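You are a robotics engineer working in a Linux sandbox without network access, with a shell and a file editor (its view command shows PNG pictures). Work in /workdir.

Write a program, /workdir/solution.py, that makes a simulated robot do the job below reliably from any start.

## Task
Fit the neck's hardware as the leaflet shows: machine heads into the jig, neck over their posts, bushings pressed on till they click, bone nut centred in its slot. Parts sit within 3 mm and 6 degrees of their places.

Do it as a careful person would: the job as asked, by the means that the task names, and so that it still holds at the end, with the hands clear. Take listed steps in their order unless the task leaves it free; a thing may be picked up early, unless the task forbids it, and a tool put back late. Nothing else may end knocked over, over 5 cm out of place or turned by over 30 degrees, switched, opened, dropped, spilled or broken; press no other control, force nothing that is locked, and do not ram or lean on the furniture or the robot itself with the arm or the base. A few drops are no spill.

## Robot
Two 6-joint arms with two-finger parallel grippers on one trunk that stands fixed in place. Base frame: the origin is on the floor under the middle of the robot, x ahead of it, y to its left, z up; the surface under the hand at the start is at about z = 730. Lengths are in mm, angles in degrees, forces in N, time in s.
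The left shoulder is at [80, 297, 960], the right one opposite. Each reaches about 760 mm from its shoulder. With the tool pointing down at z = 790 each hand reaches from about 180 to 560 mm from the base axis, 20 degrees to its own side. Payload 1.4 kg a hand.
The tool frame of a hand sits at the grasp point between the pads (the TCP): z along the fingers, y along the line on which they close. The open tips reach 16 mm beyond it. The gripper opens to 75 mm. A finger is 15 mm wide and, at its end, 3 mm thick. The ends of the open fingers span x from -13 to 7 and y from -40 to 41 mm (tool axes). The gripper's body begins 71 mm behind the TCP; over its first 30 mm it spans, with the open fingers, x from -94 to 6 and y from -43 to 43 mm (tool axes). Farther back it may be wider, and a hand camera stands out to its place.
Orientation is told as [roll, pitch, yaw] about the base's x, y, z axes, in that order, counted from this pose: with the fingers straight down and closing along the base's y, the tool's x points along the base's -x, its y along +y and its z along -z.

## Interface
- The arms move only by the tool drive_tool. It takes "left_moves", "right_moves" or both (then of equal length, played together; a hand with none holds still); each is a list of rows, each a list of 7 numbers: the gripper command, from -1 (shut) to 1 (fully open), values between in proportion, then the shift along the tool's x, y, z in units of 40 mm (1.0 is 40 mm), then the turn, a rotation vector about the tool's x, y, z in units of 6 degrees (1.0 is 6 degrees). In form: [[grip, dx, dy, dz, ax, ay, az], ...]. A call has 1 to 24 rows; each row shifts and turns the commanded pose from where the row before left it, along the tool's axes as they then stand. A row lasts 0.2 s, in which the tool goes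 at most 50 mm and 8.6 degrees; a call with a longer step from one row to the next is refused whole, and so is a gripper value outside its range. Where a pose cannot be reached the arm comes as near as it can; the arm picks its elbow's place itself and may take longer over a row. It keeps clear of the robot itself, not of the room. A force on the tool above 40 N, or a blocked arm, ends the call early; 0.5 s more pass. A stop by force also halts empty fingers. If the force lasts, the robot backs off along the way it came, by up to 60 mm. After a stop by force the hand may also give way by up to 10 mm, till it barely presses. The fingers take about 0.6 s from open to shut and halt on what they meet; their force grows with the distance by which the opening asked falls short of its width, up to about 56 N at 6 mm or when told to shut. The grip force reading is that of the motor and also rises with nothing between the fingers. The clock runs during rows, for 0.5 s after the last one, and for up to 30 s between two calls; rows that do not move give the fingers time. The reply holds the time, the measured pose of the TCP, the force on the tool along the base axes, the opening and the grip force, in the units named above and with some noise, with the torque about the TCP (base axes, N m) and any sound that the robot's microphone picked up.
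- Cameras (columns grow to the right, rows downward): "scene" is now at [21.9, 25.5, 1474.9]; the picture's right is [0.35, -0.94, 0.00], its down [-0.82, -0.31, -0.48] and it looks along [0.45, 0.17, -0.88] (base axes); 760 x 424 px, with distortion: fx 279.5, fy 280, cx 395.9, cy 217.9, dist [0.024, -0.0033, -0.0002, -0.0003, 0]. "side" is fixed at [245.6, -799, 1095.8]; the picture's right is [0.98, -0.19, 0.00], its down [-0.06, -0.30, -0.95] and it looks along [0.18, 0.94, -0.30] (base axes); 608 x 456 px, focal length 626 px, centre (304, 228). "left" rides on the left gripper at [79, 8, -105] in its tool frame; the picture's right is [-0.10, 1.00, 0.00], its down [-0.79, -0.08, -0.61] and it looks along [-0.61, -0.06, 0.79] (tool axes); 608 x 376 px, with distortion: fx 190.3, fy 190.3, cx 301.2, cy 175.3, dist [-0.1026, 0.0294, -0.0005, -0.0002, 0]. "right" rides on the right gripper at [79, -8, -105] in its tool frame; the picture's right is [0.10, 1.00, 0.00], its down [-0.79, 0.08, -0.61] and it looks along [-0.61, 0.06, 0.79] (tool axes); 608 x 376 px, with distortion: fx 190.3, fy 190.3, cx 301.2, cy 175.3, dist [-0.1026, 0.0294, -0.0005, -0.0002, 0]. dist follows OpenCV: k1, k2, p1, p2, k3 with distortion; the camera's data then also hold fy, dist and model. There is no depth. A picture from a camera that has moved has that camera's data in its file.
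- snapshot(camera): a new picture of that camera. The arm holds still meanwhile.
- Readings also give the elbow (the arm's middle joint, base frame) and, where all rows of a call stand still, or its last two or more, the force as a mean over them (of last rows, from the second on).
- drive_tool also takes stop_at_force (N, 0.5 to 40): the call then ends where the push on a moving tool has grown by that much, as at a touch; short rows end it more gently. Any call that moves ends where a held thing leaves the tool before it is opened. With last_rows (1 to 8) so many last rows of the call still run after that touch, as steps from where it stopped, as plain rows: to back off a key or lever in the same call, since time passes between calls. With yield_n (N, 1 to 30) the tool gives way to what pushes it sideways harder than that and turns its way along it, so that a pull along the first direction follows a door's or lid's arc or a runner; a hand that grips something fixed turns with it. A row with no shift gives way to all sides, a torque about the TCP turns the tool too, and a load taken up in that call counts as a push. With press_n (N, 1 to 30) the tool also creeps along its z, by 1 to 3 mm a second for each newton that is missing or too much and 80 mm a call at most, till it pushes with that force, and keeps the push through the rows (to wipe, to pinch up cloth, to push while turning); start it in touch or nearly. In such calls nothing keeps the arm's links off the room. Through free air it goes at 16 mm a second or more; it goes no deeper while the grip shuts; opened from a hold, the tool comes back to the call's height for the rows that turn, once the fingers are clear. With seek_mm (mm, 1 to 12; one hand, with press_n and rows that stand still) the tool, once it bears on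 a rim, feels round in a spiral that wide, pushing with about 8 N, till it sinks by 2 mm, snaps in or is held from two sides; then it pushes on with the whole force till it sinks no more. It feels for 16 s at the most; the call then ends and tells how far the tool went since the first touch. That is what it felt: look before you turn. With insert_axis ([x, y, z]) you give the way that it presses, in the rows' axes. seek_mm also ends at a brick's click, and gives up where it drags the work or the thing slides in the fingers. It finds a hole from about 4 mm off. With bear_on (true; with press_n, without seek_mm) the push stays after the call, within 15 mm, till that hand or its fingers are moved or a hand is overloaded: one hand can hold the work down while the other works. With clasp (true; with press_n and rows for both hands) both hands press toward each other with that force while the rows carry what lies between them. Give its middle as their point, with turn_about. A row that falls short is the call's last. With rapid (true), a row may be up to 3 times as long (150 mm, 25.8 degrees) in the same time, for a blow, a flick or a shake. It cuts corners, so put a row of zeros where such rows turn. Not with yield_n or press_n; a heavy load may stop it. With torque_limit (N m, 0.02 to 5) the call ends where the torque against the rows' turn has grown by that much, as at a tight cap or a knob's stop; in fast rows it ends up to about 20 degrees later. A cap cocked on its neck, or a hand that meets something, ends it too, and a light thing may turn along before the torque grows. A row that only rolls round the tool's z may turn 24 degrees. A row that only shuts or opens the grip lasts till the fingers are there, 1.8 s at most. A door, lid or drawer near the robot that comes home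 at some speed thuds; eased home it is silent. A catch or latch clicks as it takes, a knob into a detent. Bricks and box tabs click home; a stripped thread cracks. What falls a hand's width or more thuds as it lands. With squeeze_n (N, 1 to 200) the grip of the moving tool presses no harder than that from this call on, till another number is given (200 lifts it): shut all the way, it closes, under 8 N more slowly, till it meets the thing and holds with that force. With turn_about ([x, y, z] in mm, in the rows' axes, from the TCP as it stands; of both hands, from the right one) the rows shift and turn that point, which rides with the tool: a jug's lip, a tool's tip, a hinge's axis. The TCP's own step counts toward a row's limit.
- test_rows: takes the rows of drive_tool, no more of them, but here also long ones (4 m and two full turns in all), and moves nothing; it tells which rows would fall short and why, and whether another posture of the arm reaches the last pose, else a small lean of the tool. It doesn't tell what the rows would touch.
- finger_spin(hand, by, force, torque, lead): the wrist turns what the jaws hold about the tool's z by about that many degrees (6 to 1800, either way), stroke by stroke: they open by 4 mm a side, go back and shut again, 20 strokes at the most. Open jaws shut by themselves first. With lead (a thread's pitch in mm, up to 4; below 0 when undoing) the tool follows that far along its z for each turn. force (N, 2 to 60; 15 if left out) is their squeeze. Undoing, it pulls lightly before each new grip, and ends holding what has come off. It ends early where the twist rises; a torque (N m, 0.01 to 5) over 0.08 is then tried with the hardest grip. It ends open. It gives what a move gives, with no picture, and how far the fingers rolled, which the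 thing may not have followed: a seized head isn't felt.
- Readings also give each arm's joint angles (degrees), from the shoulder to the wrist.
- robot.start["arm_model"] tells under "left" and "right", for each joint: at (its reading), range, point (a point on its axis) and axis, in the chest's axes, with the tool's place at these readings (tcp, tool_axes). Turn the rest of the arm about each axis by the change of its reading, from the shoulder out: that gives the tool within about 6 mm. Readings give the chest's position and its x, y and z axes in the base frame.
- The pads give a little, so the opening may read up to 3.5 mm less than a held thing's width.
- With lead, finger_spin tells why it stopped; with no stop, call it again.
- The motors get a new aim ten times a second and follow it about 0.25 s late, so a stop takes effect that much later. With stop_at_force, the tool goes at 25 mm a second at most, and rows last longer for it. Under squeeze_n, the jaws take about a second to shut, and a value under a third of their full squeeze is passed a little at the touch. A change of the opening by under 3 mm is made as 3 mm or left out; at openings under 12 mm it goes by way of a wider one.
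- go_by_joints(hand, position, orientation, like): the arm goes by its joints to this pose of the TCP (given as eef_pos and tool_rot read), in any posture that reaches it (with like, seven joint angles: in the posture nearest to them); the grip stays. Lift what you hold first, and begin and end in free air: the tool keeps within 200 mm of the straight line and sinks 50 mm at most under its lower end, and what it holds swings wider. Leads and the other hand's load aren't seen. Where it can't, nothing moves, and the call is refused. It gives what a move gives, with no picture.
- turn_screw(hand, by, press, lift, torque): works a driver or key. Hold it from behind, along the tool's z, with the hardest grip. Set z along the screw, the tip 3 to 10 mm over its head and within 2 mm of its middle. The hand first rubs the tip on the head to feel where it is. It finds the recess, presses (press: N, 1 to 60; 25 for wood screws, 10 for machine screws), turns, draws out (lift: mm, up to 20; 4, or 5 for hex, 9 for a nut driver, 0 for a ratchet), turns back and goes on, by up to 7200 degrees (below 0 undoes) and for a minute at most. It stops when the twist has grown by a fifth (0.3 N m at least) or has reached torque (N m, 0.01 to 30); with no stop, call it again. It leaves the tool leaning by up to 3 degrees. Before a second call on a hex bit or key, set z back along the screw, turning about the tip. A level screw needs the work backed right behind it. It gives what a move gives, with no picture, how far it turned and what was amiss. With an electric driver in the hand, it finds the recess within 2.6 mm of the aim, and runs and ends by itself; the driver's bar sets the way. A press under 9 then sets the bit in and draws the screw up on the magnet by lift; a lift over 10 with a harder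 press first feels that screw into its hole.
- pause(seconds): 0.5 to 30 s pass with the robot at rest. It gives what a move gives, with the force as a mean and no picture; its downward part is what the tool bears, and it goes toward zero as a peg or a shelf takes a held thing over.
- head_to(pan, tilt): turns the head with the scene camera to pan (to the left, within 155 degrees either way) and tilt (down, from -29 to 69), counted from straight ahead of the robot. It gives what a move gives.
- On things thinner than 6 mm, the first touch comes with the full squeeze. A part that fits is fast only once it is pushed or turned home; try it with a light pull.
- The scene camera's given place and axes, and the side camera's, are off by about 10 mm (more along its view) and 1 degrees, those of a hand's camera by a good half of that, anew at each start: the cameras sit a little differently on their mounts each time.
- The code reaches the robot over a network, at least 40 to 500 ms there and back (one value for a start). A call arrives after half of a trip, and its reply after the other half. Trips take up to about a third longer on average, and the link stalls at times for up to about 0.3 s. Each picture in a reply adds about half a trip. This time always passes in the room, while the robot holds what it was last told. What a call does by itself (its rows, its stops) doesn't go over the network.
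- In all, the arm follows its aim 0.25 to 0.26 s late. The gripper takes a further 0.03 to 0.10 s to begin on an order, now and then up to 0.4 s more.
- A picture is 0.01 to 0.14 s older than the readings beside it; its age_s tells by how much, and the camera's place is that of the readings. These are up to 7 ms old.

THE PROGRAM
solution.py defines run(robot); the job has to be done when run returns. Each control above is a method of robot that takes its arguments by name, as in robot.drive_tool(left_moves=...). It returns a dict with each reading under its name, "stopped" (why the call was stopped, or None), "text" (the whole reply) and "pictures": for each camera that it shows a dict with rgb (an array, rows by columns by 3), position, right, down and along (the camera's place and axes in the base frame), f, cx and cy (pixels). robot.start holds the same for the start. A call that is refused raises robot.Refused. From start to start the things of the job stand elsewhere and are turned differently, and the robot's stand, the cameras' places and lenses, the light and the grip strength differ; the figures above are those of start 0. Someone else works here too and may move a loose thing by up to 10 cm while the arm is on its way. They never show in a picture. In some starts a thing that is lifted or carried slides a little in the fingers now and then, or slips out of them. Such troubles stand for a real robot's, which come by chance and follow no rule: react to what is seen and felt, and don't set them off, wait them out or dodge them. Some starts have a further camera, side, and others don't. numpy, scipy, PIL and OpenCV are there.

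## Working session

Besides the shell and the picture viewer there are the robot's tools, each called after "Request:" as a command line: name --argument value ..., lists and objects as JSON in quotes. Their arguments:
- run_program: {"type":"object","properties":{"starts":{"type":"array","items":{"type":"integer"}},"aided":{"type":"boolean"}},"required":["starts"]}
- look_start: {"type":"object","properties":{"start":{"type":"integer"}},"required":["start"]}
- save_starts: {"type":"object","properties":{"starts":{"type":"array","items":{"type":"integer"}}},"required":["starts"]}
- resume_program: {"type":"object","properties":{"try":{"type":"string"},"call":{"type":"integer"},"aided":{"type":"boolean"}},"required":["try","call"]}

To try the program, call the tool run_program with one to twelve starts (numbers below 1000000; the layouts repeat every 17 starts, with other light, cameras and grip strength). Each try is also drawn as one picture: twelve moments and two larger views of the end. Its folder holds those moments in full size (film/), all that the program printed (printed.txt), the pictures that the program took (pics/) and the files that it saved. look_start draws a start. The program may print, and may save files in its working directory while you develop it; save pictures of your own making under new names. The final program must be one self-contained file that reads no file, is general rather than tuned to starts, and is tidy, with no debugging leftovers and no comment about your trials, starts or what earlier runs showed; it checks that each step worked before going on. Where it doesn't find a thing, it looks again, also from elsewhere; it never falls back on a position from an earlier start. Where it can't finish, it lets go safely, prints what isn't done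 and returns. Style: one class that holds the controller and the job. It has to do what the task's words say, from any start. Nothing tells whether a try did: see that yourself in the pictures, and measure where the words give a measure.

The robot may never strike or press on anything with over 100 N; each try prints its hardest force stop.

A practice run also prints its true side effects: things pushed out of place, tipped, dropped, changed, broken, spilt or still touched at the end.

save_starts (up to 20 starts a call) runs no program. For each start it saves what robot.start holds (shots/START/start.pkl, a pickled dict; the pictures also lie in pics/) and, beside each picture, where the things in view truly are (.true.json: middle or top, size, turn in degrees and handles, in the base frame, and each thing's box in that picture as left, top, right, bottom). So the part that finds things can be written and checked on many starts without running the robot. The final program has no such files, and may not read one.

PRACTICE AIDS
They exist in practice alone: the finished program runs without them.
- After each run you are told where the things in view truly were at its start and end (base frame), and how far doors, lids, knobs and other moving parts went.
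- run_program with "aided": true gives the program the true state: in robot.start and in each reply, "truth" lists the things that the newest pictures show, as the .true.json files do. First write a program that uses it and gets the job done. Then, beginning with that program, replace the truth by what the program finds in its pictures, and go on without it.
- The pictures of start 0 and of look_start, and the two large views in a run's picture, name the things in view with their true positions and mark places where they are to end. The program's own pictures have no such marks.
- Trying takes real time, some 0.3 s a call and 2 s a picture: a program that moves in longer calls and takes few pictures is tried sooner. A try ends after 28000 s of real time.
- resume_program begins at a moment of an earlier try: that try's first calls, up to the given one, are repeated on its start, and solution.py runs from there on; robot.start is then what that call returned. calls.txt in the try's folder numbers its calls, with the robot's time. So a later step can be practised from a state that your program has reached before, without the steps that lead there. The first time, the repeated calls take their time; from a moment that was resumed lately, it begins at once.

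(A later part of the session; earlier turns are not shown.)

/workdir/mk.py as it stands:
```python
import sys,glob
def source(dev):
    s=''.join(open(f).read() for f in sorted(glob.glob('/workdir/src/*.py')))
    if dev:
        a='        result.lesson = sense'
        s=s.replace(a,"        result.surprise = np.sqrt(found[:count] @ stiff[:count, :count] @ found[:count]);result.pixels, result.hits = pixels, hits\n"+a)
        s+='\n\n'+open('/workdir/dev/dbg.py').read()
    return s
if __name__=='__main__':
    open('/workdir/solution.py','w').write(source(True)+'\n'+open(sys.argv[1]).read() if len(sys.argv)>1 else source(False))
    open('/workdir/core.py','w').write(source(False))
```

```bash
cd /workdir; cat src/e_motion.py src/f_find.py
```

```text
    # ---- the arms: readings and kinematics

    def pose_read(self, hand):
        axes = Rotation.from_euler("xyz", self.reply[hand.name + "_tool_rot"], degrees=True).as_matrix()
        return pose(self.reply[hand.name + "_eef_pos"], axes @ attitude(0, 0))

    def joints_read(self, hand):
        """The joint readings, refined by the finer reading of the tool's place."""
        q = np.array(self.reply[hand.name + "_joint angles"])[JOINTS] * DEG
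        place, jacobian = self.nominal_tool(hand, q)
        weigh = 0.035 * DEG / spread(0.1, 0.1)
        rows, error = jacobian * weigh[:, None], gap(self.pose_read(hand), place) * weigh
        return q + np.linalg.solve(rows.T @ rows + np.eye(6), rows.T @ error)

    def opening(self, hand):
        return self.reply[hand.name + "_gripper_width"]

    @staticmethod
    def nominal_tool(hand, q):
        """The tool's pose as the robot reads it at these joint angles, and its Jacobian."""
        place, ways, pivots = pose(q[..., :3] * 0), [], []
        for axis, pivot, angle in zip(hand.axes, hand.pivots, np.moveaxis(q - hand.zero, -1, 0)):
            ways.append(place[..., :3, :3] @ axis)
            pivots.append(carry(place, pivot))
            axes = turn(angle[..., None] * axis)
            place = place @ pose(pivot - axes @ pivot, axes)
        place = place @ hand.home
        columns = np.concatenate([np.cross(ways, place[..., :3, 3] - pivots), ways], -1)
        return place, np.moveaxis(columns, 0, -1)

    def true_tool(self, hand, q):
        """The tool's pose with the arm's errors, its Jacobian, and the terms of the joints' errors."""
        levers = self.nominal_tool(hand, q)[1][..., 2, :] / 400
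        terms = np.stack([np.ones_like(q), q - EASY_POSTURE, levers], -2)
        place, jacobian = self.nominal_tool(hand, q + (terms * hand.errors[12:].reshape(3, 6)).sum(-2))
        place = twist(hand.errors[6:12]) @ place
        place = pose(place[..., :3, 3] + hand.errors[:3], turn(hand.errors[3:6]) @ place[..., :3, :3])
        return place, jacobian, terms

    def solve(self, hand, goal, q=None):
        """Joint angles for poses, well inside their limits, and by how much they miss them."""
        if q is None:
            way = goal[..., :3, 3] - hand.pivots[0]
            q = np.zeros(goal.shape[:-2] + (6,)) + EASY_POSTURE
            heading = np.arctan2(way[..., 1], way[..., 0])
            q[..., 0] = heading * hand.axes[0, 2]
            q[..., 5] = wrap(heading / DEG - yaw_of(goal) + 180) * DEG * hand.axes[0, 2]
        low, high = (hand.limits + np.array([5, -5]) * DEG).T
        low[2] = STRAIGHTEST_ELBOW
        weigh = spread(1, 200 / DEG)
        q = np.clip(q, low, high)
        for _ in range(8):
            place, jacobian, _ = self.true_tool(hand, q)
            error, rows = (gap(goal, place) * weigh)[..., None], jacobian * weigh[:, None]
            miss = np.linalg.norm(error[..., 0], axis=-1)
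            if miss.max() < 0.02:
                break
            step, free = np.zeros(q.shape), np.ones(q.shape)
            for _ in range(2):
                part = rows * free[..., None, :]
                normal = part.swapaxes(-1, -2) @ part + np.eye(6) * (1 + 20 * miss[..., None, None])
                step += np.linalg.solve(normal, part.swapaxes(-1, -2) @ (error - rows @ step[..., None]))[..., 0]
                free = (q + step > low) & (q + step < high)
                step = np.clip(step, low - q, high - q)
            q = q + step / np.maximum(1, np.abs(step).max(-1, keepdims=True) / 0.7)
        return q, miss

    def point_jacobian(self, hand, point):
        """How a point of the tool moves and turns with the joints."""
        place, jacobian, _ = self.true_tool(hand, hand.q)
        return adjoint(pose(-place[:3, :3] @ point)) @ jacobian

    def lead_terms(self, hand, q, way):
        """A joint's command has to lead it by these terms times the unknowns in hand.lead.

        They stand for each joint's offset, an offset of the aim, the load, and each joint's friction."""
        jacobian = self.nominal_tool(hand, q)[1]
        friction = FRICTION + FRICTION_BY_REACH * np.abs(jacobian[2])
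        return np.c_[np.eye(6), np.linalg.inv(jacobian)[:, :3], jacobian[2] / STIFFNESS,
                     np.diag(way * friction)]

    def lead(self, hand, q, way=0.0):
        """The command that leaves the arm at q, after its joints have moved this way."""
        return q + self.lead_terms(hand, q, way) @ hand.lead

    # ---- the arms: moving

    def take(self, reply):
        """Takes in new readings. What is known of an arm's local errors fades as it moves."""
        self.reply = reply
        self.click_heard |= any(line.startswith("heard") and ("snap" in line or "click" in line)
                                for line in reply["text"].splitlines())
        for hand in self.hands:
            before, hand.q = hand.q, self.joints_read(hand)
            travel = np.linalg.norm((hand.q - before) * [450, 450, 350, 240, 240, 100])
            if travel < 0.5:
                continue
            keep, local = np.exp(-(travel + 3) / 100), slice(hand.slot.start, hand.slot.start + 6)
            hand.errors[:6] *= keep
            self.cover[local] *= keep
            self.cover[:, local] *= keep
            self.cover[local, local] += np.diag(WANDER ** 2 * (1 - keep ** 2))
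            hand.lead_cover += np.diag(LEAD_DRIFT ** 2 * travel / 300)

    def rows_to(self, hand, goal, aim, longest=1.0):
        """Rows of drive_tool from one commanded pose to another."""
        whole = untwist(invert(aim) @ goal)
        count = 1 + int(max(np.linalg.norm(whole[:3]) / 48, np.linalg.norm(whole[3:]) / 8.3 / DEG) / longest)
        rows = []
        for left in range(count, 0, -1):
            step = untwist(invert(aim) @ goal) / left
            aim = aim @ twist(step)
            rows.append([hand.grip] + (step / spread(40, 6)).tolist())
        return rows

    def command(self, hand, path, rapid=False):
        """Plays joint commands, about one a row. Tells whether all of them ran."""
        rows = []
        for goal in self.nominal_tool(hand, np.clip(path, *hand.limits.T))[0]:
            rows += self.rows_to(hand, goal, hand.aim, 3 if rapid else 1)
            hand.aim = goal
        for first in range(0, len(rows), 24):
            self.take(self.robot.drive_tool(rapid=rapid, **{hand.name + "_moves": rows[first:first + 24]}))
            if self.reply["stopped"] or "out of reach" in self.reply["text"]:
                self.take_aim(hand)
                return False
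        return True

    def take_aim(self, hand):
        """Sets the commanded pose to the present one, so that it is known again."""
        hand.aim = self.pose_read(hand)
        try:
            self.take(self.robot.go_by_joints(hand=hand.name, position=self.reply[hand.name + "_eef_pos"],
                                              orientation=self.reply[hand.name + "_tool_rot"]))
        except self.robot.Refused:
            hand.lead_cover[6:9, 6:9] += np.eye(3) * 3.0 ** 2

    def follow(self, hand, path, in_free_air=True):
        """Goes through joint postures and ends at rest. Learns from where the arm ends."""
        commands, way, run, last = [], np.zeros(6), np.zeros(6), hand.q
        for q in path:
            change = np.where(np.abs(q - last) > 0.12 * DEG, q - last, 0)
            run = np.where(change * way < 0, 0, run) + np.abs(change)
            way, last = np.where(change != 0, np.sign(change), way), last + change
            commands.append(self.lead(hand, q, way))
        if not self.command(hand, commands + commands[-1:] * 3 + [self.lead(hand, path[-1])]) and in_free_air:
            raise RuntimeError("the %s arm was stopped: %s" % (hand.name, self.reply["stopped"]))
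        short, terms = path[-1] - hand.q, self.lead_terms(hand, path[-1], way)
        moved = (run > 0.8 * DEG) & (np.abs(short) < 2.5 * DEG) & in_free_air
        noise = (np.eye(6) * (0.14 * DEG) ** 2 + terms[:, 6:9] @ terms[:, 6:9].T * 0.7 ** 2)[moved][:, moved]
        link = hand.lead_cover @ terms[moved].T
        gain = link @ np.linalg.inv(terms[moved] @ link + noise)
        hand.lead += gain @ short[moved]
        hand.lead_cover -= gain @ link.T

    def line(self, hand, q, goal, step):
        """Joint postures along a straight way from a posture to a pose, slower at the ends."""
        start, end = self.true_tool(hand, q)[0], self.solve(hand, goal)[0]
        way = gap(self.true_tool(hand, end)[0], start)
        count = 2 + int(max(np.linalg.norm(way[:3]) / step, np.abs(end - q).max() / (0.25 * step * DEG)))
        share = (1 - np.cos(np.arange(1, count + 1) / count * np.pi))[:, None] / 2
        guess = q + (end - q) * share
        axes = (turn(way[3:] * share) @ start[:3, :3] if np.abs(end - q)[5] < 60 * DEG
                else self.true_tool(hand, guess)[0][:, :3, :3])
        return list(self.solve(hand, pose(start[:3, 3] + way[:3] * share, axes), guess)[0][:-1]) + [end]

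    def move(self, hand, *goals, step=25.0):
        path = [hand.q]
        for goal in goals:
            path += self.line(hand, path[-1], goal, step)
        self.follow(hand, path[1:])

    def rise(self, hand, height):
        self.move(hand, flat(z=height) @ self.place(hand), step=6.0)

    def travel(self, hand, goal):
        """Goes to a pose, high enough to pass over everything on the board."""
        stops = [self.place(hand), goal]
        if np.abs(gap(*stops)[[0, 1, 5]] / [30, 30, 0.3]).max() < 1:
            return self.move(hand, goal, step=15.0)
        lacks = [self.place(self.board)[2, 3] + TRAVEL_HEIGHT - stop[2, 3] for stop in stops]
        return self.move(hand, *[flat(z=lack) @ stop for lack, stop in zip(lacks, stops) if lack > 3], goal)

    def park(self, hand):
        goal = pose(hand.pivots[0] * [0, 1.4, 1] + [330, 0, 10], attitude(hand.pivots[0][1] / 15, 0))
        if np.linalg.norm(gap(goal, self.place(hand))[:3]) > 40:
            self.travel(hand, goal)

    def over(self, hand, goal, height):
        """The pose from which the shoulder alone lowers the hand by this much to a goal."""
        q = self.solve(hand, goal)[0]
        q[1] += height / self.true_tool(hand, q)[1][2, 1]
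        return self.true_tool(hand, q)[0]

    def steer(self, hand, goal, point):
        """Turns of the shoulder and the wrist that give a point of the tool its place and yaw in a goal."""
        now, used, change = self.place(hand), [1, 3, 4, 5], np.zeros(6)
        jacobian = self.point_jacobian(hand, point)[[0, 1, 2, 5]]
        error = gap(goal @ pose(point), now @ pose(point))[[0, 1, 2, 5]]
        for _ in range(3):
            change[used] += np.linalg.solve(jacobian[:, used], error)
            error = gap(goal @ pose(point), self.true_tool(hand, hand.q + change)[0] @ pose(point))[[0, 1, 2, 5]]
        return change

    def trim(self, hand, goal, point, tolerance):
        """Nudges the wrist till the shoulder's arc leads a point of the tool to its goal.

        Tells how far off it was at first, in mm."""
        offs = []
        for _ in range(8):
            change = self.steer(hand, goal, point) * [0, 0, 0, 1, 1, 1]
            effect = np.linalg.norm(self.point_jacobian(hand, point)[:2], axis=0)
            off = np.abs(change) * np.maximum(effect, 30)
            offs.append(np.linalg.norm(off))
            if off.max() < tolerance:
                break
            way, before = np.sign(change) * (off > 0.7 * tolerance), hand.q
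            side = (way > 0).astype(int), np.arange(6)
            kick = way * (hand.kick[side] + np.minimum(np.abs(change), 2 * DEG) / KICK_YIELD)
            if not self.command(hand, self.lead(hand, hand.q) + np.outer([1, 0, 0], kick)):
                raise RuntimeError("the %s wrist was stopped" % hand.name)
            short = way * (np.clip(change, -2 * DEG, 2 * DEG) - (hand.q - before))
            share = 0.6 / (1 + np.abs(change) / (0.5 * DEG))
            hand.kick[side] = np.clip(hand.kick[side] + share * short / KICK_YIELD, 0.5 * DEG, 2.5 * DEG)
        if offs[-1] > 5:
            raise RuntimeError("the %s wrist does not follow" % hand.name)
        return offs[0]

    def lower(self, hand, goal, point, beyond=0.0, in_free_air=True):
        """Lowers a point of the tool to its height in a goal by the shoulder, then straight on down."""
        change = self.steer(hand, goal, point) * [0, 1, 0, 0, 0, 0]
        count = 2 + int(abs(change[1]) / (0.4 * DEG))
        path = [hand.q + change * share for share in np.arange(1, count + 1) / count]
        if beyond:
            path += self.line(hand, path[-1], flat(z=-beyond) @ self.true_tool(hand, path[-1])[0], 4.0)
        self.follow(hand, path, in_free_air)

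    def push(self, hand, point, force):
        """Presses straight down with a point of the tool, so briefly that the arm does not count as blocked."""
        strain = -force * self.point_jacobian(hand, point)[2] / STIFFNESS
        rest = self.lead(hand, hand.q)
        strain += self.lead(hand, hand.q, np.sign(strain) * np.minimum(np.abs(strain) / DEG, 1)) - rest
        self.command(hand, rest + np.outer([0.2, 0.4, 0.6, 1, 1, 0.6, 0.3, 0, 0], strain), rapid=True)

    def set_fingers(self, hand, opening):
        hand.grip = float(np.clip(opening / 37.5 - 1, -1, 1))
        self.take(self.robot.drive_tool(**{hand.name + "_moves": [[hand.grip] + [0.0] * 6] * 3}))

    # ---- finding things

    def find_lost(self):
        """Finds every thing whose place is not known: at first all of them, later what has moved."""
        if not (self.neck.found and self.jig.found):
            self.overview()
        small = [part for part in self.parts if part is not self.neck]
        if self.jig_rest is None:
            self.search(small)
            self.neck_rest, self.jig_rest = self.neck.local, self.jig.local
            self.stands = [(stand_shape(part.name), part.local) for part in self.parts if part.kind is not HEAD]
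        for part in small:
            if not part.found:
                self.search([part], self.between(self.board, part)[0][:3, 3])

    def overview(self):
        """Finds the board, the neck and the jig with the head's camera."""
        for hand in self.hands:
            self.park(hand)
        sought = [thing for thing in (self.board, self.neck, self.jig) if not thing.found]
        for direction in (None, (15, 58), (-15, 58), (0, 45), (40, 50), (-40, 50)):
            if direction:
                self.take(self.robot.head_to(pan=direction[0], tilt=direction[1]))
            view = self.view(self.head_camera)
            self.suppose(self.head_camera, None, camera_pose(view.lens), spread((10, 10, 15), 1.0))
            if self.find_big_things(view):
                return
            for thing in sought:
                thing.found = False
        raise RuntimeError("the board, the jig or the neck is not to be seen")

    def find_big_things(self, view):
        first = not self.board.found
        if first:
            level = flat(450, 0, TABLE_HEIGHT + BOARD_THICKNESS)
            felt = felt_in(view, invert(self.place(view.camera)) @ level)
            if felt is None:
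                return False
            self.suppose(self.board, None, level @ felt, spread((5, 5, 3), (0.05, 0.05, 0.5)))
            self.board.found = True
        else:
            self.track(view, self.board)
        for thing, height, top in ((self.neck, NECK_BLOCKS, 19), (self.jig, 0, 12)):
            if thing.found:
                continue
            frame = self.between(view.camera, self.board)[0] @ flat(z=height + top)
            yaws = np.add.outer((0, 180), np.arange(-30, 31, 1.5)).ravel()
            taken = [self.between(self.board, other)[0] for other in (self.neck, self.jig) if other.found]
            places = [place for _, _, place in
                      sightings(view, frame, (340, 500), 4.0, yaws, RED, [stamp(thing.form, flat(), 4.0, 12)])
                      if not first or all(abs(carry(invert(other) @ place, (0, 250, 0))[0]) > 50 for other in taken)]
            if not places:
                return False
            self.suppose(thing, self.board, flat(z=height) @ places[0], np.zeros(6))
            self.doubt(thing, spread((4, 6, 0.3), (0.03, 0.03, 1)), flat(y=250))
            if thing is self.neck and not first:   # it may have come off its blocks
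                self.doubt(thing, spread((0, 0, 8), (2, 3, 0)), flat(y=250))
            thing.found = True
        self.track(view, self.neck, self.jig)
        if first:
            for thing in (self.neck, self.jig):
                self.attach(thing, None)
            self.doubt(self.board, LYING * [10, 10, 0, 0, 0, 1.5])
            for thing in (self.neck, self.jig):
                self.attach(thing, self.board)
            self.track(view, self.board)
        return (self.match(view, [self.board, self.jig, self.neck]).share > (0.75, 0.65, 0.55)).all()

    def look_down_at(self, point, hands=None, distance=120.0):
        """Brings a camera over a point of the board, as nearly straight over it as the arms allow."""
        poses = holding(carry(self.place(self.board), point), (0, 0, distance), LEVEL_GRIPS)
        hand, goal = self.easiest(hands or self.hands, poses, ((TILTS + 5) / 20) ** 2)
        if hand is None:
            return None
        self.make_way(hand)
        hand.grip = 1.0
        self.travel(hand, goal)
        return self.look(hand)

    def search(self, parts, near=None):
        """Looks over the board from one place after another till these parts are all found."""
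        stations = [(-30, y, 0) for y in (-320, -190, -60, 70)]
        stations += [(x, y, 0) for x in (-110, 70) for y in (-390, -260, -130, 0, 130, 260)]
        if near is not None:
            stations = [(*near[:2], 0)] + sorted(stations, key=lambda at: np.linalg.norm(at - near))
        for station in stations:
            sought = [part for part in parts if not part.found]
            view = self.look_down_at(station) if sought else None
            if view is not None:
                for sort in (HEAD, BUSHING, NUT):
                    self.find_parts(view, [part for part in sought if part.kind is sort], station, near is None)
        for part in parts:
            if not part.found:
                raise RuntimeError("a %s is not to be found" % part.name)

    def find_parts(self, view, parts, station, as_laid_out):
        """Finds as many of these parts of one kind as show in a picture round a point of the board."""
        if not parts:
            return
        sort, tried, dismissed = parts[0].kind, [], []
        level = flat(*station[:2], sort.level + STAND_HEIGHT * (as_laid_out and sort is not HEAD))
        stamps = [stamp(form, flat(), 1.5, 6) for form in sort.forms]
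        eye = self.between(self.board, view.camera)[0]
        yaws = np.arange(0, sort.yaw_range, 7.5) - 90 * (sort is NUT)
        for score, number, seen in sightings(view, invert(eye) @ level, (150, 150), 1.5, yaws, sort.tint, stamps):
            if not parts or len(tried) > 7 or score < sort.likeness:
                break
            points = carry(level @ seen, sort.forms[number].points)
            middle = points.mean(0)
            if (sum(np.linalg.norm(middle - at) < 12 for at in tried) > 1
                    or any(np.linalg.norm(middle - at) < 8 for at in dismissed)):
                continue
            others = [thing for thing in self.things[1:] if as_laid_out or thing.name not in ("jig", "neck")]
            hidden = cast(self.scene(view.camera)[-2:], np.zeros(3), carry(invert(eye), points))[0] < 1
            if hidden.mean() > 0.05 or heights(self.on_board(others), points)[0].max() > -20:
                dismissed.append(middle)
                continue
            tried.append(middle)
            if self.choose(view, parts[0], self.guesses(parts[0], level @ seen, eye[:3, 3], as_laid_out)):
                parts = parts[1:]

    def on_board(self, things):
        """Things as shapes with their poses in the board's frame."""
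        return [(thing.form, self.between(self.board, thing)[0]) for thing in things]

    def obstacles(self, ignored):
        return self.stands + self.on_board(thing for thing in self.things if thing is not ignored)

    def guesses(self, part, seen, eye, as_laid_out):
        """The ways in which a part may lie whose top shows at a pose: (shape, pose, sigma)."""
        sort, ray = part.kind, seen[:3, 3] - eye
        upright = seen @ flat(z=-sort.level)
        if as_laid_out and sort is not HEAD:
            return [(sort.forms[0], upright, spread((2.5, 2.5, 0.1), (0.5, 0.5, 4 * (sort is NUT))))]
        obstacles, underside = self.obstacles(part), sort.forms[0].skin[sort.forms[0].skin[:, 2] < 7.5]
        ground = heights(obstacles, carry(upright, underside))[0]
        leans, sigma = [np.zeros(3)], spread((2.5, 2.5, 0.2), (0.2, 0.2, 5 * (sort is not BUSHING)))
        if sort is HEAD and np.ptp(ground) > 2:
            axis = np.cross((ground - ground.mean()) @ carry(upright, underside), UP)
            leans, sigma = np.outer((0, 10, 20), axis / (np.linalg.norm(axis) + 1e-9) * DEG), spread((3, 3, 2), 5)
        found = []
        for lean in leans:
            place = pose(upright[:3, 3], turn(lean) @ upright[:3, :3])
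            points = carry(place, underside)
            rise = (heights(obstacles, points)[0] - points[:, 2]).max()
            found += [(form, pose(ray * rise / ray[2]) @ place, sigma) for form in sort.forms]
        return found

    def choose(self, view, part, guesses):
        """Takes the guess that fits a picture best as a part's place, if it fits well enough."""
        def tried(form, place, sigma):
            part.form = form
            self.suppose(part, self.board, place, np.zeros(6))
            self.doubt(part, sigma, pose(form.points.mean(0)))
            return self.match(view, [part])
        results = [tried(*guess) for guess in guesses]
        best = int(np.argmax([result.share[0] * (result.length[0] > 20) for result in results]))
        part.found = results[best].share[0] > part.kind.share and results[best].length[0] > 20
        if part.found:
            self.learn(*tried(*guesses[best]).lesson)
            part.found = not (part is self.nut and self.like_a_fret(part))
        return part.found

    def like_a_fret(self, part):
        seen = self.between(self.neck, part)[0]
        return abs(seen[0, 3]) < 30 and seen[1, 3] > 105 and abs(seen[0, 0]) > 0.97
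```

```bash
cd /workdir; cat src/g_plan.py src/h_job.py
```

```text
    # ---- planning

    def effort(self, hand, poses):
        """How hard each pose is for an arm; infinite out of its reach."""
        cost = np.full(poses.shape[:-2], np.inf)
        near = np.linalg.norm((poses[..., :3, 3] - hand.pivots[0])[..., :2], axis=-1) < 680
        if near.any():
            q, miss = self.solve(hand, poses[near])
            q = q / DEG
            cost[near] = np.where(miss < 0.5, (np.maximum(65 - q[:, 2], 0) / 13) ** 2 + ((q[:, 4] - 90) / 40) ** 2
                                  + (q[:, 5] / 75) ** 2 + ((q[:, 1] - 30) / 50) ** 2, np.inf)
        return cost

    def in_reach(self, hand, *goals):
        """Asks the robot whether a hand can go to these poses, each of them from above."""
        aim, rows = hand.aim, []
        for stop in (flat(z=height) @ goal for goal in goals for height in (60, 0, 60)):
            stop = self.nominal_tool(hand, self.solve(hand, stop)[0])[0]
            rows.append([hand.grip] + (untwist(invert(aim) @ stop) / spread(40, 6)).tolist())
            aim = stop
        try:
            return "robot's body" not in self.robot.test_rows(**{hand.name + "_moves": rows})["text"]
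        except self.robot.Refused:
            return True

    def easiest(self, hands, poses, awkward):
        """The hand and the one of these poses that go best together, or twice None."""
        for index in cheapest(np.array([self.effort(hand, poses) for hand in hands]) + awkward):
            if self.in_reach(hands[index[0]], poses[index[1:]]):
                return hands[index[0]], poses[index[1:]]
        return None, None

    def clashes(self, part, poses):
        """For each tool pose at a part, whether the open hand would meet another thing."""
        gripper, hit = gripper_shape(part.kind.opening, with_camera=True), np.zeros(len(poses), bool)
        for thing in self.things:
            seen = invert(poses) @ self.place(thing)
            if thing is part or not len(poses):
                continue
            points = thing.form.points[np.linalg.norm(carry(seen[0], thing.form.points), axis=1) < 170]
            if len(points) and thing is not self.board:
                hit |= (distance(gripper, carry(seen, points[::1 + len(points) // 250])) < 2.5).any(-1)
            if len(points) or thing is self.board:
                hit |= (distance(thing.form, carry(invert(seen), gripper.corners)) < 0.5).any(-1)
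        return hit

    def free_spots(self, part, keep_clear):
        """Places on the felt to put a part down at, each with the yaws at which it fits there."""
        cell, half = 3.0, np.array(BOARD_HALF) + 45
        x, y = (np.arange(-size, size, cell) for size in half)
        bare = np.abs(heights(self.obstacles(part) + keep_clear, grid_of(x, y))[0]) < 1
        room = cv2.distanceTransform(bare.astype("u1"), cv2.DIST_L2, 5) * cell
        footprints = carry(flat(yaw=YAWS), part.form.corners)[..., :2]
        for row in np.arange(-330, 331, 45.0):
            spots = grid_of(np.arange(-150, 151, 10.0), np.array([row]))[0]
            cells = ((spots[:, None, None, :2] + footprints + half) / cell + 0.5).astype(int)
            fits = room[cells[..., 1], cells[..., 0]].min(-1) > 14
            best = np.argmax(fits.sum(1) - np.abs(carry(self.place(self.board), spots)[:, 0] - 380) / 15)
            if fits[best].any():
                yield flat(*spots[best]), fits[best]

    def plan(self, part, base, seat, keep_clear=None):
        """The next carry of a part on its way to a seat on a base: hand, grip, and base and pose to end at.

        With shapes to keep clear, or if it does not stand level, it goes to a free place on the felt."""
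        sort, hands = part.kind, self.hands[:1] if part is self.neck else self.hands

        def efforts(frame):
            """By the part's turn at this pose, hand, grip's yaw and grip's tilt."""
            plain = np.array([self.effort(hand, frame @ sort.grips) for hand in hands])
            return np.array([np.roll(plain, -k, 1) for k in range(len(YAWS))])

        start = efforts(self.place(part))[0] / 2 + sort.awkward / 3
        able = np.isfinite(start).any(0)
        able[able] = ~self.clashes(part, self.place(part) @ sort.grips[able])
        start[:, ~able] = np.inf
        final = efforts(self.place(base) @ seat) + sort.awkward
        final[~sort.turns] = np.inf
        aside = keep_clear or part is not self.neck and lean_of(self.between(self.board, part)[0]) > 4
        targets, costs = [(base, seat)], [start + final + (np.inf if aside else 0)]
        if costs[0].min() > RELAY_COST + 1 and part is not self.neck:
            for spot, fits in self.free_spots(part, keep_clear or []):
                there = efforts(self.place(self.board) @ spot) / 2 + sort.awkward / 3
                onward = np.where(fits, np.minimum((there + final.min(0)).min((1, 2, 3)), 50), np.inf)
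                targets.append((self.board, spot))
                costs.append(start + there + onward[:, None, None, None] + RELAY_COST)
        for target, k, h, *g in cheapest(np.array(costs)):
            frame, local = targets[target][0], targets[target][1] @ flat(yaw=YAWS[k])
            grip = sort.grips[tuple(g)]
            begin, end = self.place(part) @ grip, self.place(frame) @ local @ grip
            if not (target and self.clashes(part, end[None])[0]) and self.in_reach(hands[h], begin, end):
                return hands[h], grip, frame, local
        raise RuntimeError("no way to carry a %s" % part.name)

    # ---- carrying parts

    def other(self, hand):
        return self.hands[hand is self.hands[0]]

    def make_way(self, hand):
        if self.other(hand) is not self.watcher:
            self.park(self.other(hand))

    def see(self, hand, part, base=None):
        """Looks for a part with a hand's camera, and with the other's if that one watches."""
        view = self.look(hand)
        if self.watcher:
            self.look(self.watcher)
        if base is not None and base.name == HEAD.name:
            self.track(view, base, play=0.5)
        if part is self.neck or part is self.jig:
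            return True
        if part.parent is hand and part.kind is not HEAD:   # the fingers hide too much to doubt the grip
            if part.kind is BUSHING:
                self.track(view, part, play=3.0)
            return True
        return self.track(view, part) or self.track(view, part, play=9.0)

    def expect(self, hand, part):
        if not self.see(hand, part):
            part.found = False
            raise RuntimeError("a %s is not where it was" % part.name)

    def holds(self, hand, part):
        return part.kind.width[0] < self.opening(hand) < part.kind.width[1]

    def watch_held(self, hand, part, shift, base=None):
        self.loosen(part, shift)
        if not (self.holds(hand, part) and self.see(hand, part, base)):
            raise RuntimeError("a %s is not in the fingers as it should be" % part.name)

    def reach_for(self, hand, thing, grip, pad, opening, depth):
        """Brings the open fingers round a thing, looking again on the way."""
        self.make_way(hand)
        hand.grip = opening / 37.5 - 1
        self.travel(hand, flat(z=55) @ self.place(thing) @ grip)
        self.expect(hand, thing)
        allowance = 0.0
        for _ in range(4):
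            self.move(hand, self.over(hand, self.place(thing) @ grip, 18), step=12.0)
            self.expect(hand, thing)
            goal = self.place(thing) @ grip
            if self.solve(hand, goal)[1] > 1:
                break
            self.trim(hand, goal, pad, 0.7)
            for _ in range(2):
                self.lower(hand, flat(z=allowance) @ goal, pad)
                too_low = gap(goal, self.place(hand))[2]
                if too_low > -depth:
                    break
            if abs(too_low) < depth:
                return
            allowance += np.clip(0.6 * too_low, -1, 2)
        raise RuntimeError("the fingers do not get round a %s" % thing.name)

    def pick(self, hand, part, grip):
        sort = part.kind
        self.reach_for(hand, part, grip, sort.pad, sort.opening, sort.depth)
        base, part.seat = part.parent, None
        self.attach(part, hand)
        hand.lead[LOAD] += sort.weight
        hand.lead_cover[LOAD, LOAD] += (0.1 * sort.weight) ** 2
        self.set_fingers(hand, 0)
        if not self.holds(hand, part):
            part.found = False
            self.release(hand, part, base)
            raise RuntimeError("the fingers did not close on a %s" % part.name)
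        if part is not self.neck:
            self.square_up(part)
        self.loosen(part, 0.6)
        self.rise(hand, 20)
        self.watch_held(hand, part, 0.2)

    def release(self, hand, part, base):
        self.attach(part, base)
        hand.lead[LOAD] -= part.kind.weight
        self.set_fingers(hand, part.kind.opening)
        self.rise(hand, 25)

    def lay(self, hand, part, spot):
        """Puts a held part down at a place on the board."""
        def goal(height):
            return self.place(self.board) @ flat(z=height) @ spot @ invert(part.local)

        self.travel(hand, goal(25))
        self.loosen(part, 0.3)
        self.see(hand, part)
        self.move(hand, self.over(hand, goal(0), 8), step=8.0)
        self.lower(hand, goal(-1), part.local[:3, 3], 3.0, False)
        self.release(hand, part, self.board)
        self.suppose(part, self.board, flat(*(part.local - spot)[:2, 3]) @ spot, spread(0.2, 0.1))
        self.loosen(part, 1.5)

    def put(self, hand, part, base, seat):
        """Lowers a held part into a seat, trying a little aside where it does not go in, and lets go."""
        sort = part.kind

        def goal(height, aside=(0, 0)):
            shift = flat(yaw=yaw_of(self.pinch(part))) @ flat(*aside)
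            return self.place(base) @ seat @ flat(*shift[:2, 3], height) @ invert(part.local)

        self.travel(hand, goal(sort.entry + 25))
        self.watch_held(hand, part, 0.3, base)
        for aside in (ASIDES[:6, ::-1] * 0.6 if part is self.nut else ASIDES) * sort.aim:
            q, miss = self.solve(hand, goal(sort.entry))
            if miss > 1 or q[2] < WORKING_ELBOW:
                break
            self.move(hand, self.over(hand, goal(sort.entry, aside), 7), step=6.0)
            for _ in range(3):
                self.watch_held(hand, part, 0.1, base)
                if self.trim(hand, goal(sort.entry, aside), part.local[:3, 3], sort.aim) < sort.recheck:
                    break
            self.lower(hand, goal(sort.entry - 3, aside), part.local[:3, 3], sort.entry + 1, False)
            self.loosen(self.jig, 0.3)
            x, y, z = (invert(seat) @ self.between(base, part)[0])[:3, 3]
            if z < sort.home and np.hypot(x, y) < 4 and self.holds(hand, part):
                return self.release(hand, part, base)
            self.rise(hand, 15)
            self.loosen(part, 0.5)
        raise RuntimeError("a %s does not go into its place" % part.name)

    def sits(self, part, seat):
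        off = np.abs(untwist(invert(seat) @ part.local))
        return (off < spread(2.2, 1.0 if part is self.neck else 5.0)).all()

    def carry_on(self, part, base, seat, keep_clear=None):
        """One carry of a part toward a seat. Tells whether the part sits there now."""
        hand, grip, frame, local = self.plan(part, base, seat, keep_clear)
        if part is self.neck:
            self.watcher = self.other(hand)
        self.pick(hand, part, grip)
        if frame is self.board:
            self.lay(hand, part, local)
            return False
        self.put(hand, part, base, local)
        if part.kind is not BUSHING:
            self.doubt(part, spread(0.7, 0.2 if part is self.neck else 1.5))
            self.expect(hand, part)
            if not self.sits(part, seat):
                return False
        part.seat = seat
        self.suppose(part, base, local, SEATED[part.name])
        return True

    # ---- mishaps

    def set_down(self, hand, part):
        """Gets rid of a held part: the neck goes back where it lay, another onto the free felt."""
        spots = np.array([self.neck_rest] if part is self.neck else
                         [spot @ flat(yaw=yaw) for spot, fits in self.free_spots(part, []) for yaw in YAWS[fits]])
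        goals = self.place(self.board) @ spots @ invert(part.local)
        ways = np.linalg.norm(gap(goals, self.place(hand)) / spread(300, 120), axis=1)
        index = next((i for i, in cheapest(self.effort(hand, goals) + ways)
                      if not self.clashes(part, goals[i:i + 1])[0]), None)
        if index is not None:
            return self.lay(hand, part, spots[index])
        spot = pose(spots[ways.argmin(), :3, 3], self.between(self.board, part)[0][:3, :3])
        self.lay(hand, part, flat(z=spot[2, 3] - carry(spot, part.form.corners)[:, 2].min()) @ spot)
        part.found = False

    def empty_hands(self):
        self.watcher = None
        for part in self.parts:
            hand = part.parent
            if hand.errors is not None and self.opening(hand) > part.kind.width[0]:
                self.set_down(hand, part)
            elif hand.errors is not None:
                part.found = False
                self.release(hand, part, self.board)

    def persist(self, step):
        """Repeats a step till it tells that it is done. Clears up after mishaps and finds what they lost."""
        trouble = "it does not stay in its place"
        for _ in range(TRIES):
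            try:
                self.empty_hands()
                self.find_lost()
                if step():
                    return
            except RuntimeError as error:
                trouble = error
        raise RuntimeError(trouble)

    # ---- the job

    def survey(self):
        for hand in self.hands:
            self.calibrate_camera(hand, self.view(hand.camera, self.robot.start["pictures"][hand.name]))
        for hand in self.hands:
            self.take_aim(hand)
        self.persist(lambda: True)

    def draw_jig_near(self):
        """Pulls the jig by a pocket as far as its far pockets need to come into reach."""
        far = carry(self.place(self.jig), [(POST_ROW, y, 0) for y in (-POST_PITCH, 0, POST_PITCH)])
        reach = np.min([np.linalg.norm((far - hand.pivots[0])[:, :2], axis=1) for hand in self.hands], 0).max()
        way = min(reach - EASY_REACH, MOST_PULL + (self.jig.local - self.jig_rest)[0, 3])
        if way < 12:
            return True
        swept = [(self.jig.form, self.jig.local @ flat(x=-share * way)) for share in (0.5, 1.0, 1.2)]
        for head in self.heads:
            if heights(swept, carry(self.between(self.board, head)[0], head.form.corners))[0].max() > 0:
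                seat = next(seat for form, seat in HEAD_SEATS if form is head.form)
                return self.carry_on(head, self.jig, seat, keep_clear=swept)
        hand, goal = self.easiest(self.hands, self.place(self.jig) @ JIG_GRIPS, 0.0)
        if hand is None:
            raise RuntimeError("the jig is out of reach")
        self.reach_for(hand, self.jig, invert(self.place(self.jig)) @ goal, FINGER_CORNER, POST_PITCH, 2.0)
        self.set_fingers(hand, 0)
        start, pull = self.place(hand), 0.0
        try:
            while self.opening(hand) > 20 and pull < way + 50 and gap(start, self.place(hand))[0] < way - 4:
                pull += way - gap(start, self.place(hand))[0]
                self.follow(hand, self.line(hand, hand.q, flat(-pull, 0, -2) @ start, 6.0), False)
        finally:
            moved = gap(self.place(hand), start)
            self.jig.local = flat(*moved[:2]) @ self.jig.local @ flat(yaw=moved[0] / 530 / DEG)
            self.doubt(self.jig, LYING * [3, 3, 0, 0, 0, 1.5])
            self.command(hand, [self.lead(hand, hand.q)] * 2)
            self.set_fingers(hand, POST_PITCH)
            self.rise(hand, 40)
        self.look(hand)
        return False

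    def fit_head(self):
        """One step toward filling the jig's next empty pocket. Tells whether a head sits in it."""
        loose = [head for head in self.heads if head.seat is None]
        form, seat = next((form, seat) for form, seat in HEAD_SEATS
                          if all(head.seat is not seat for head in self.heads))
        fitting = [head for head in loose if head.form is form]
        if not fitting:
            for head in loose:
                head.found = False
            raise RuntimeError("the machine heads are not three of each hand")

        def order(head):
            seen = self.between(self.jig, head)[0]
            return abs(seen[0, 3]) > 50, abs(wrap(yaw_of(seen) - yaw_of(seat)))   # first any that lies on the jig

        return self.carry_on(min(fitting, key=order), self.jig, seat)

    def fit_heads(self):
        while any(head.seat is None for head in self.heads):
            self.persist(self.fit_head)

    def fit_neck(self):
        """Checks the heads from above with the right hand, which stays to watch the neck go over their posts."""
        view = self.look_down_at(carry(self.between(self.board, self.jig)[0], (-20, -30, 40)), self.hands[1:], 130.0)
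        if view is not None and abs(self.between(self.jig, self.neck)[0][0, 3]) > 80:
            for head in self.heads:
                head.found = self.track(view, head)
                if not (head.found and self.sits(head, head.seat)):
                    head.seat = None
        if any(head.seat is None for head in self.heads):
            self.fit_heads()
            return False
        return self.carry_on(self.neck, self.jig, NECK_SEAT)

    def press(self, bushing):
        """Presses a bushing's flange with the corners of both fingers, one on each side of the post."""
        def goal(axes):
            return holding(carry(self.place(bushing), (0, 0, 10)), FINGER_CORNER, axes)

        hand, first = self.easiest(self.hands, goal(LEVEL_GRIPS), np.where(TILTS > 5, (TILTS - 12) / 12, np.inf) ** 2)
        if hand is None:
            raise RuntimeError("a bushing is out of reach")
        axes = first[:3, :3]
        self.make_way(hand)
        hand.grip = PRESS_OPENING / 37.5 - 1
        self.travel(hand, flat(z=35) @ first)
        seen = self.match(self.look(hand), [bushing])
        if bushing.presses and seen.length[0] > 6 and seen.share[0] < 0.4:
            bushing.seat, bushing.found, bushing.presses = None, False, 0
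            raise RuntimeError("a bushing is not on its post")
        self.move(hand, self.over(hand, goal(axes), 16), step=12.0)
        self.look(hand)
        self.trim(hand, goal(axes), FINGER_CORNER, 0.6)
        self.lower(hand, goal(axes), FINGER_CORNER, 3.0, False)
        if gap(self.place(hand), goal(axes))[2] < 7.5:
            self.push(hand, FINGER_CORNER, min(FIRST_PRESS + 3 * bushing.presses, HARDEST_PRESS))
        bushing.presses += 1
        self.loosen(self.jig, 0.5)
        self.rise(hand, 22)

    def fit_bushing(self, head):
        """One step toward a pressed bushing on a head's post. Tells whether it has clicked."""
        bushing = next((part for part in self.bushings if part.parent is head and part.seat is not None), None)
        if bushing is None:
            bushing = min((part for part in self.bushings if part.seat is None),
                          key=lambda part: np.linalg.norm(self.between(head, part)[0][:3, 3]))
            self.click_heard = False
            if not self.carry_on(bushing, head, BUSHING_SEAT):
                return False
        if not (self.click_heard or bushing.clicked):
            self.press(bushing)
        bushing.clicked |= self.click_heard
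        return bushing.clicked

    def work(self):
        if self.jig_rest is None:
            self.survey()
        if all(head.seat is None for head in self.heads):
            self.persist(self.draw_jig_near)
        self.fit_heads()
        if self.neck.seat is None:
            self.persist(self.fit_neck)
            for head in self.heads:
                self.doubt(head, SEATED[HEAD.name])
        for head in sorted(self.heads, key=lambda head: -head.local[0, 3]):
            self.persist(lambda: self.fit_bushing(head))
        if self.nut.seat is None:
            self.persist(lambda: self.carry_on(self.nut, self.neck, NUT_SEAT))

    def finish(self):
        """Lets go of everything, takes the hands away, and prints what is not done."""
        for step in (self.empty_hands, self.empty_hands, *(lambda hand=hand: self.park(hand) for hand in self.hands)):
            try:
                step()
            except RuntimeError as trouble:
                print("While clearing away:", trouble)
        for part in self.parts:
            if part.seat is None or part.kind is BUSHING and not part.clicked:
                print("Not done: a %s is not fitted." % part.name)


def run(robot):
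    job = Job(robot)
    try:
        job.work()
    except RuntimeError as trouble:
        print("Giving up:", trouble)
    job.finish()
```

```bash
cd /workdir; cp -r src src_028; python mk.py; cmp solution.py core.py && python -c "
import ast;ast.parse(open('solution.py').read())"; grep -n "truth\|open(\|pickle" solution.py; wc solution.py
```

```text
 1665 10316 86176 solution.py
```

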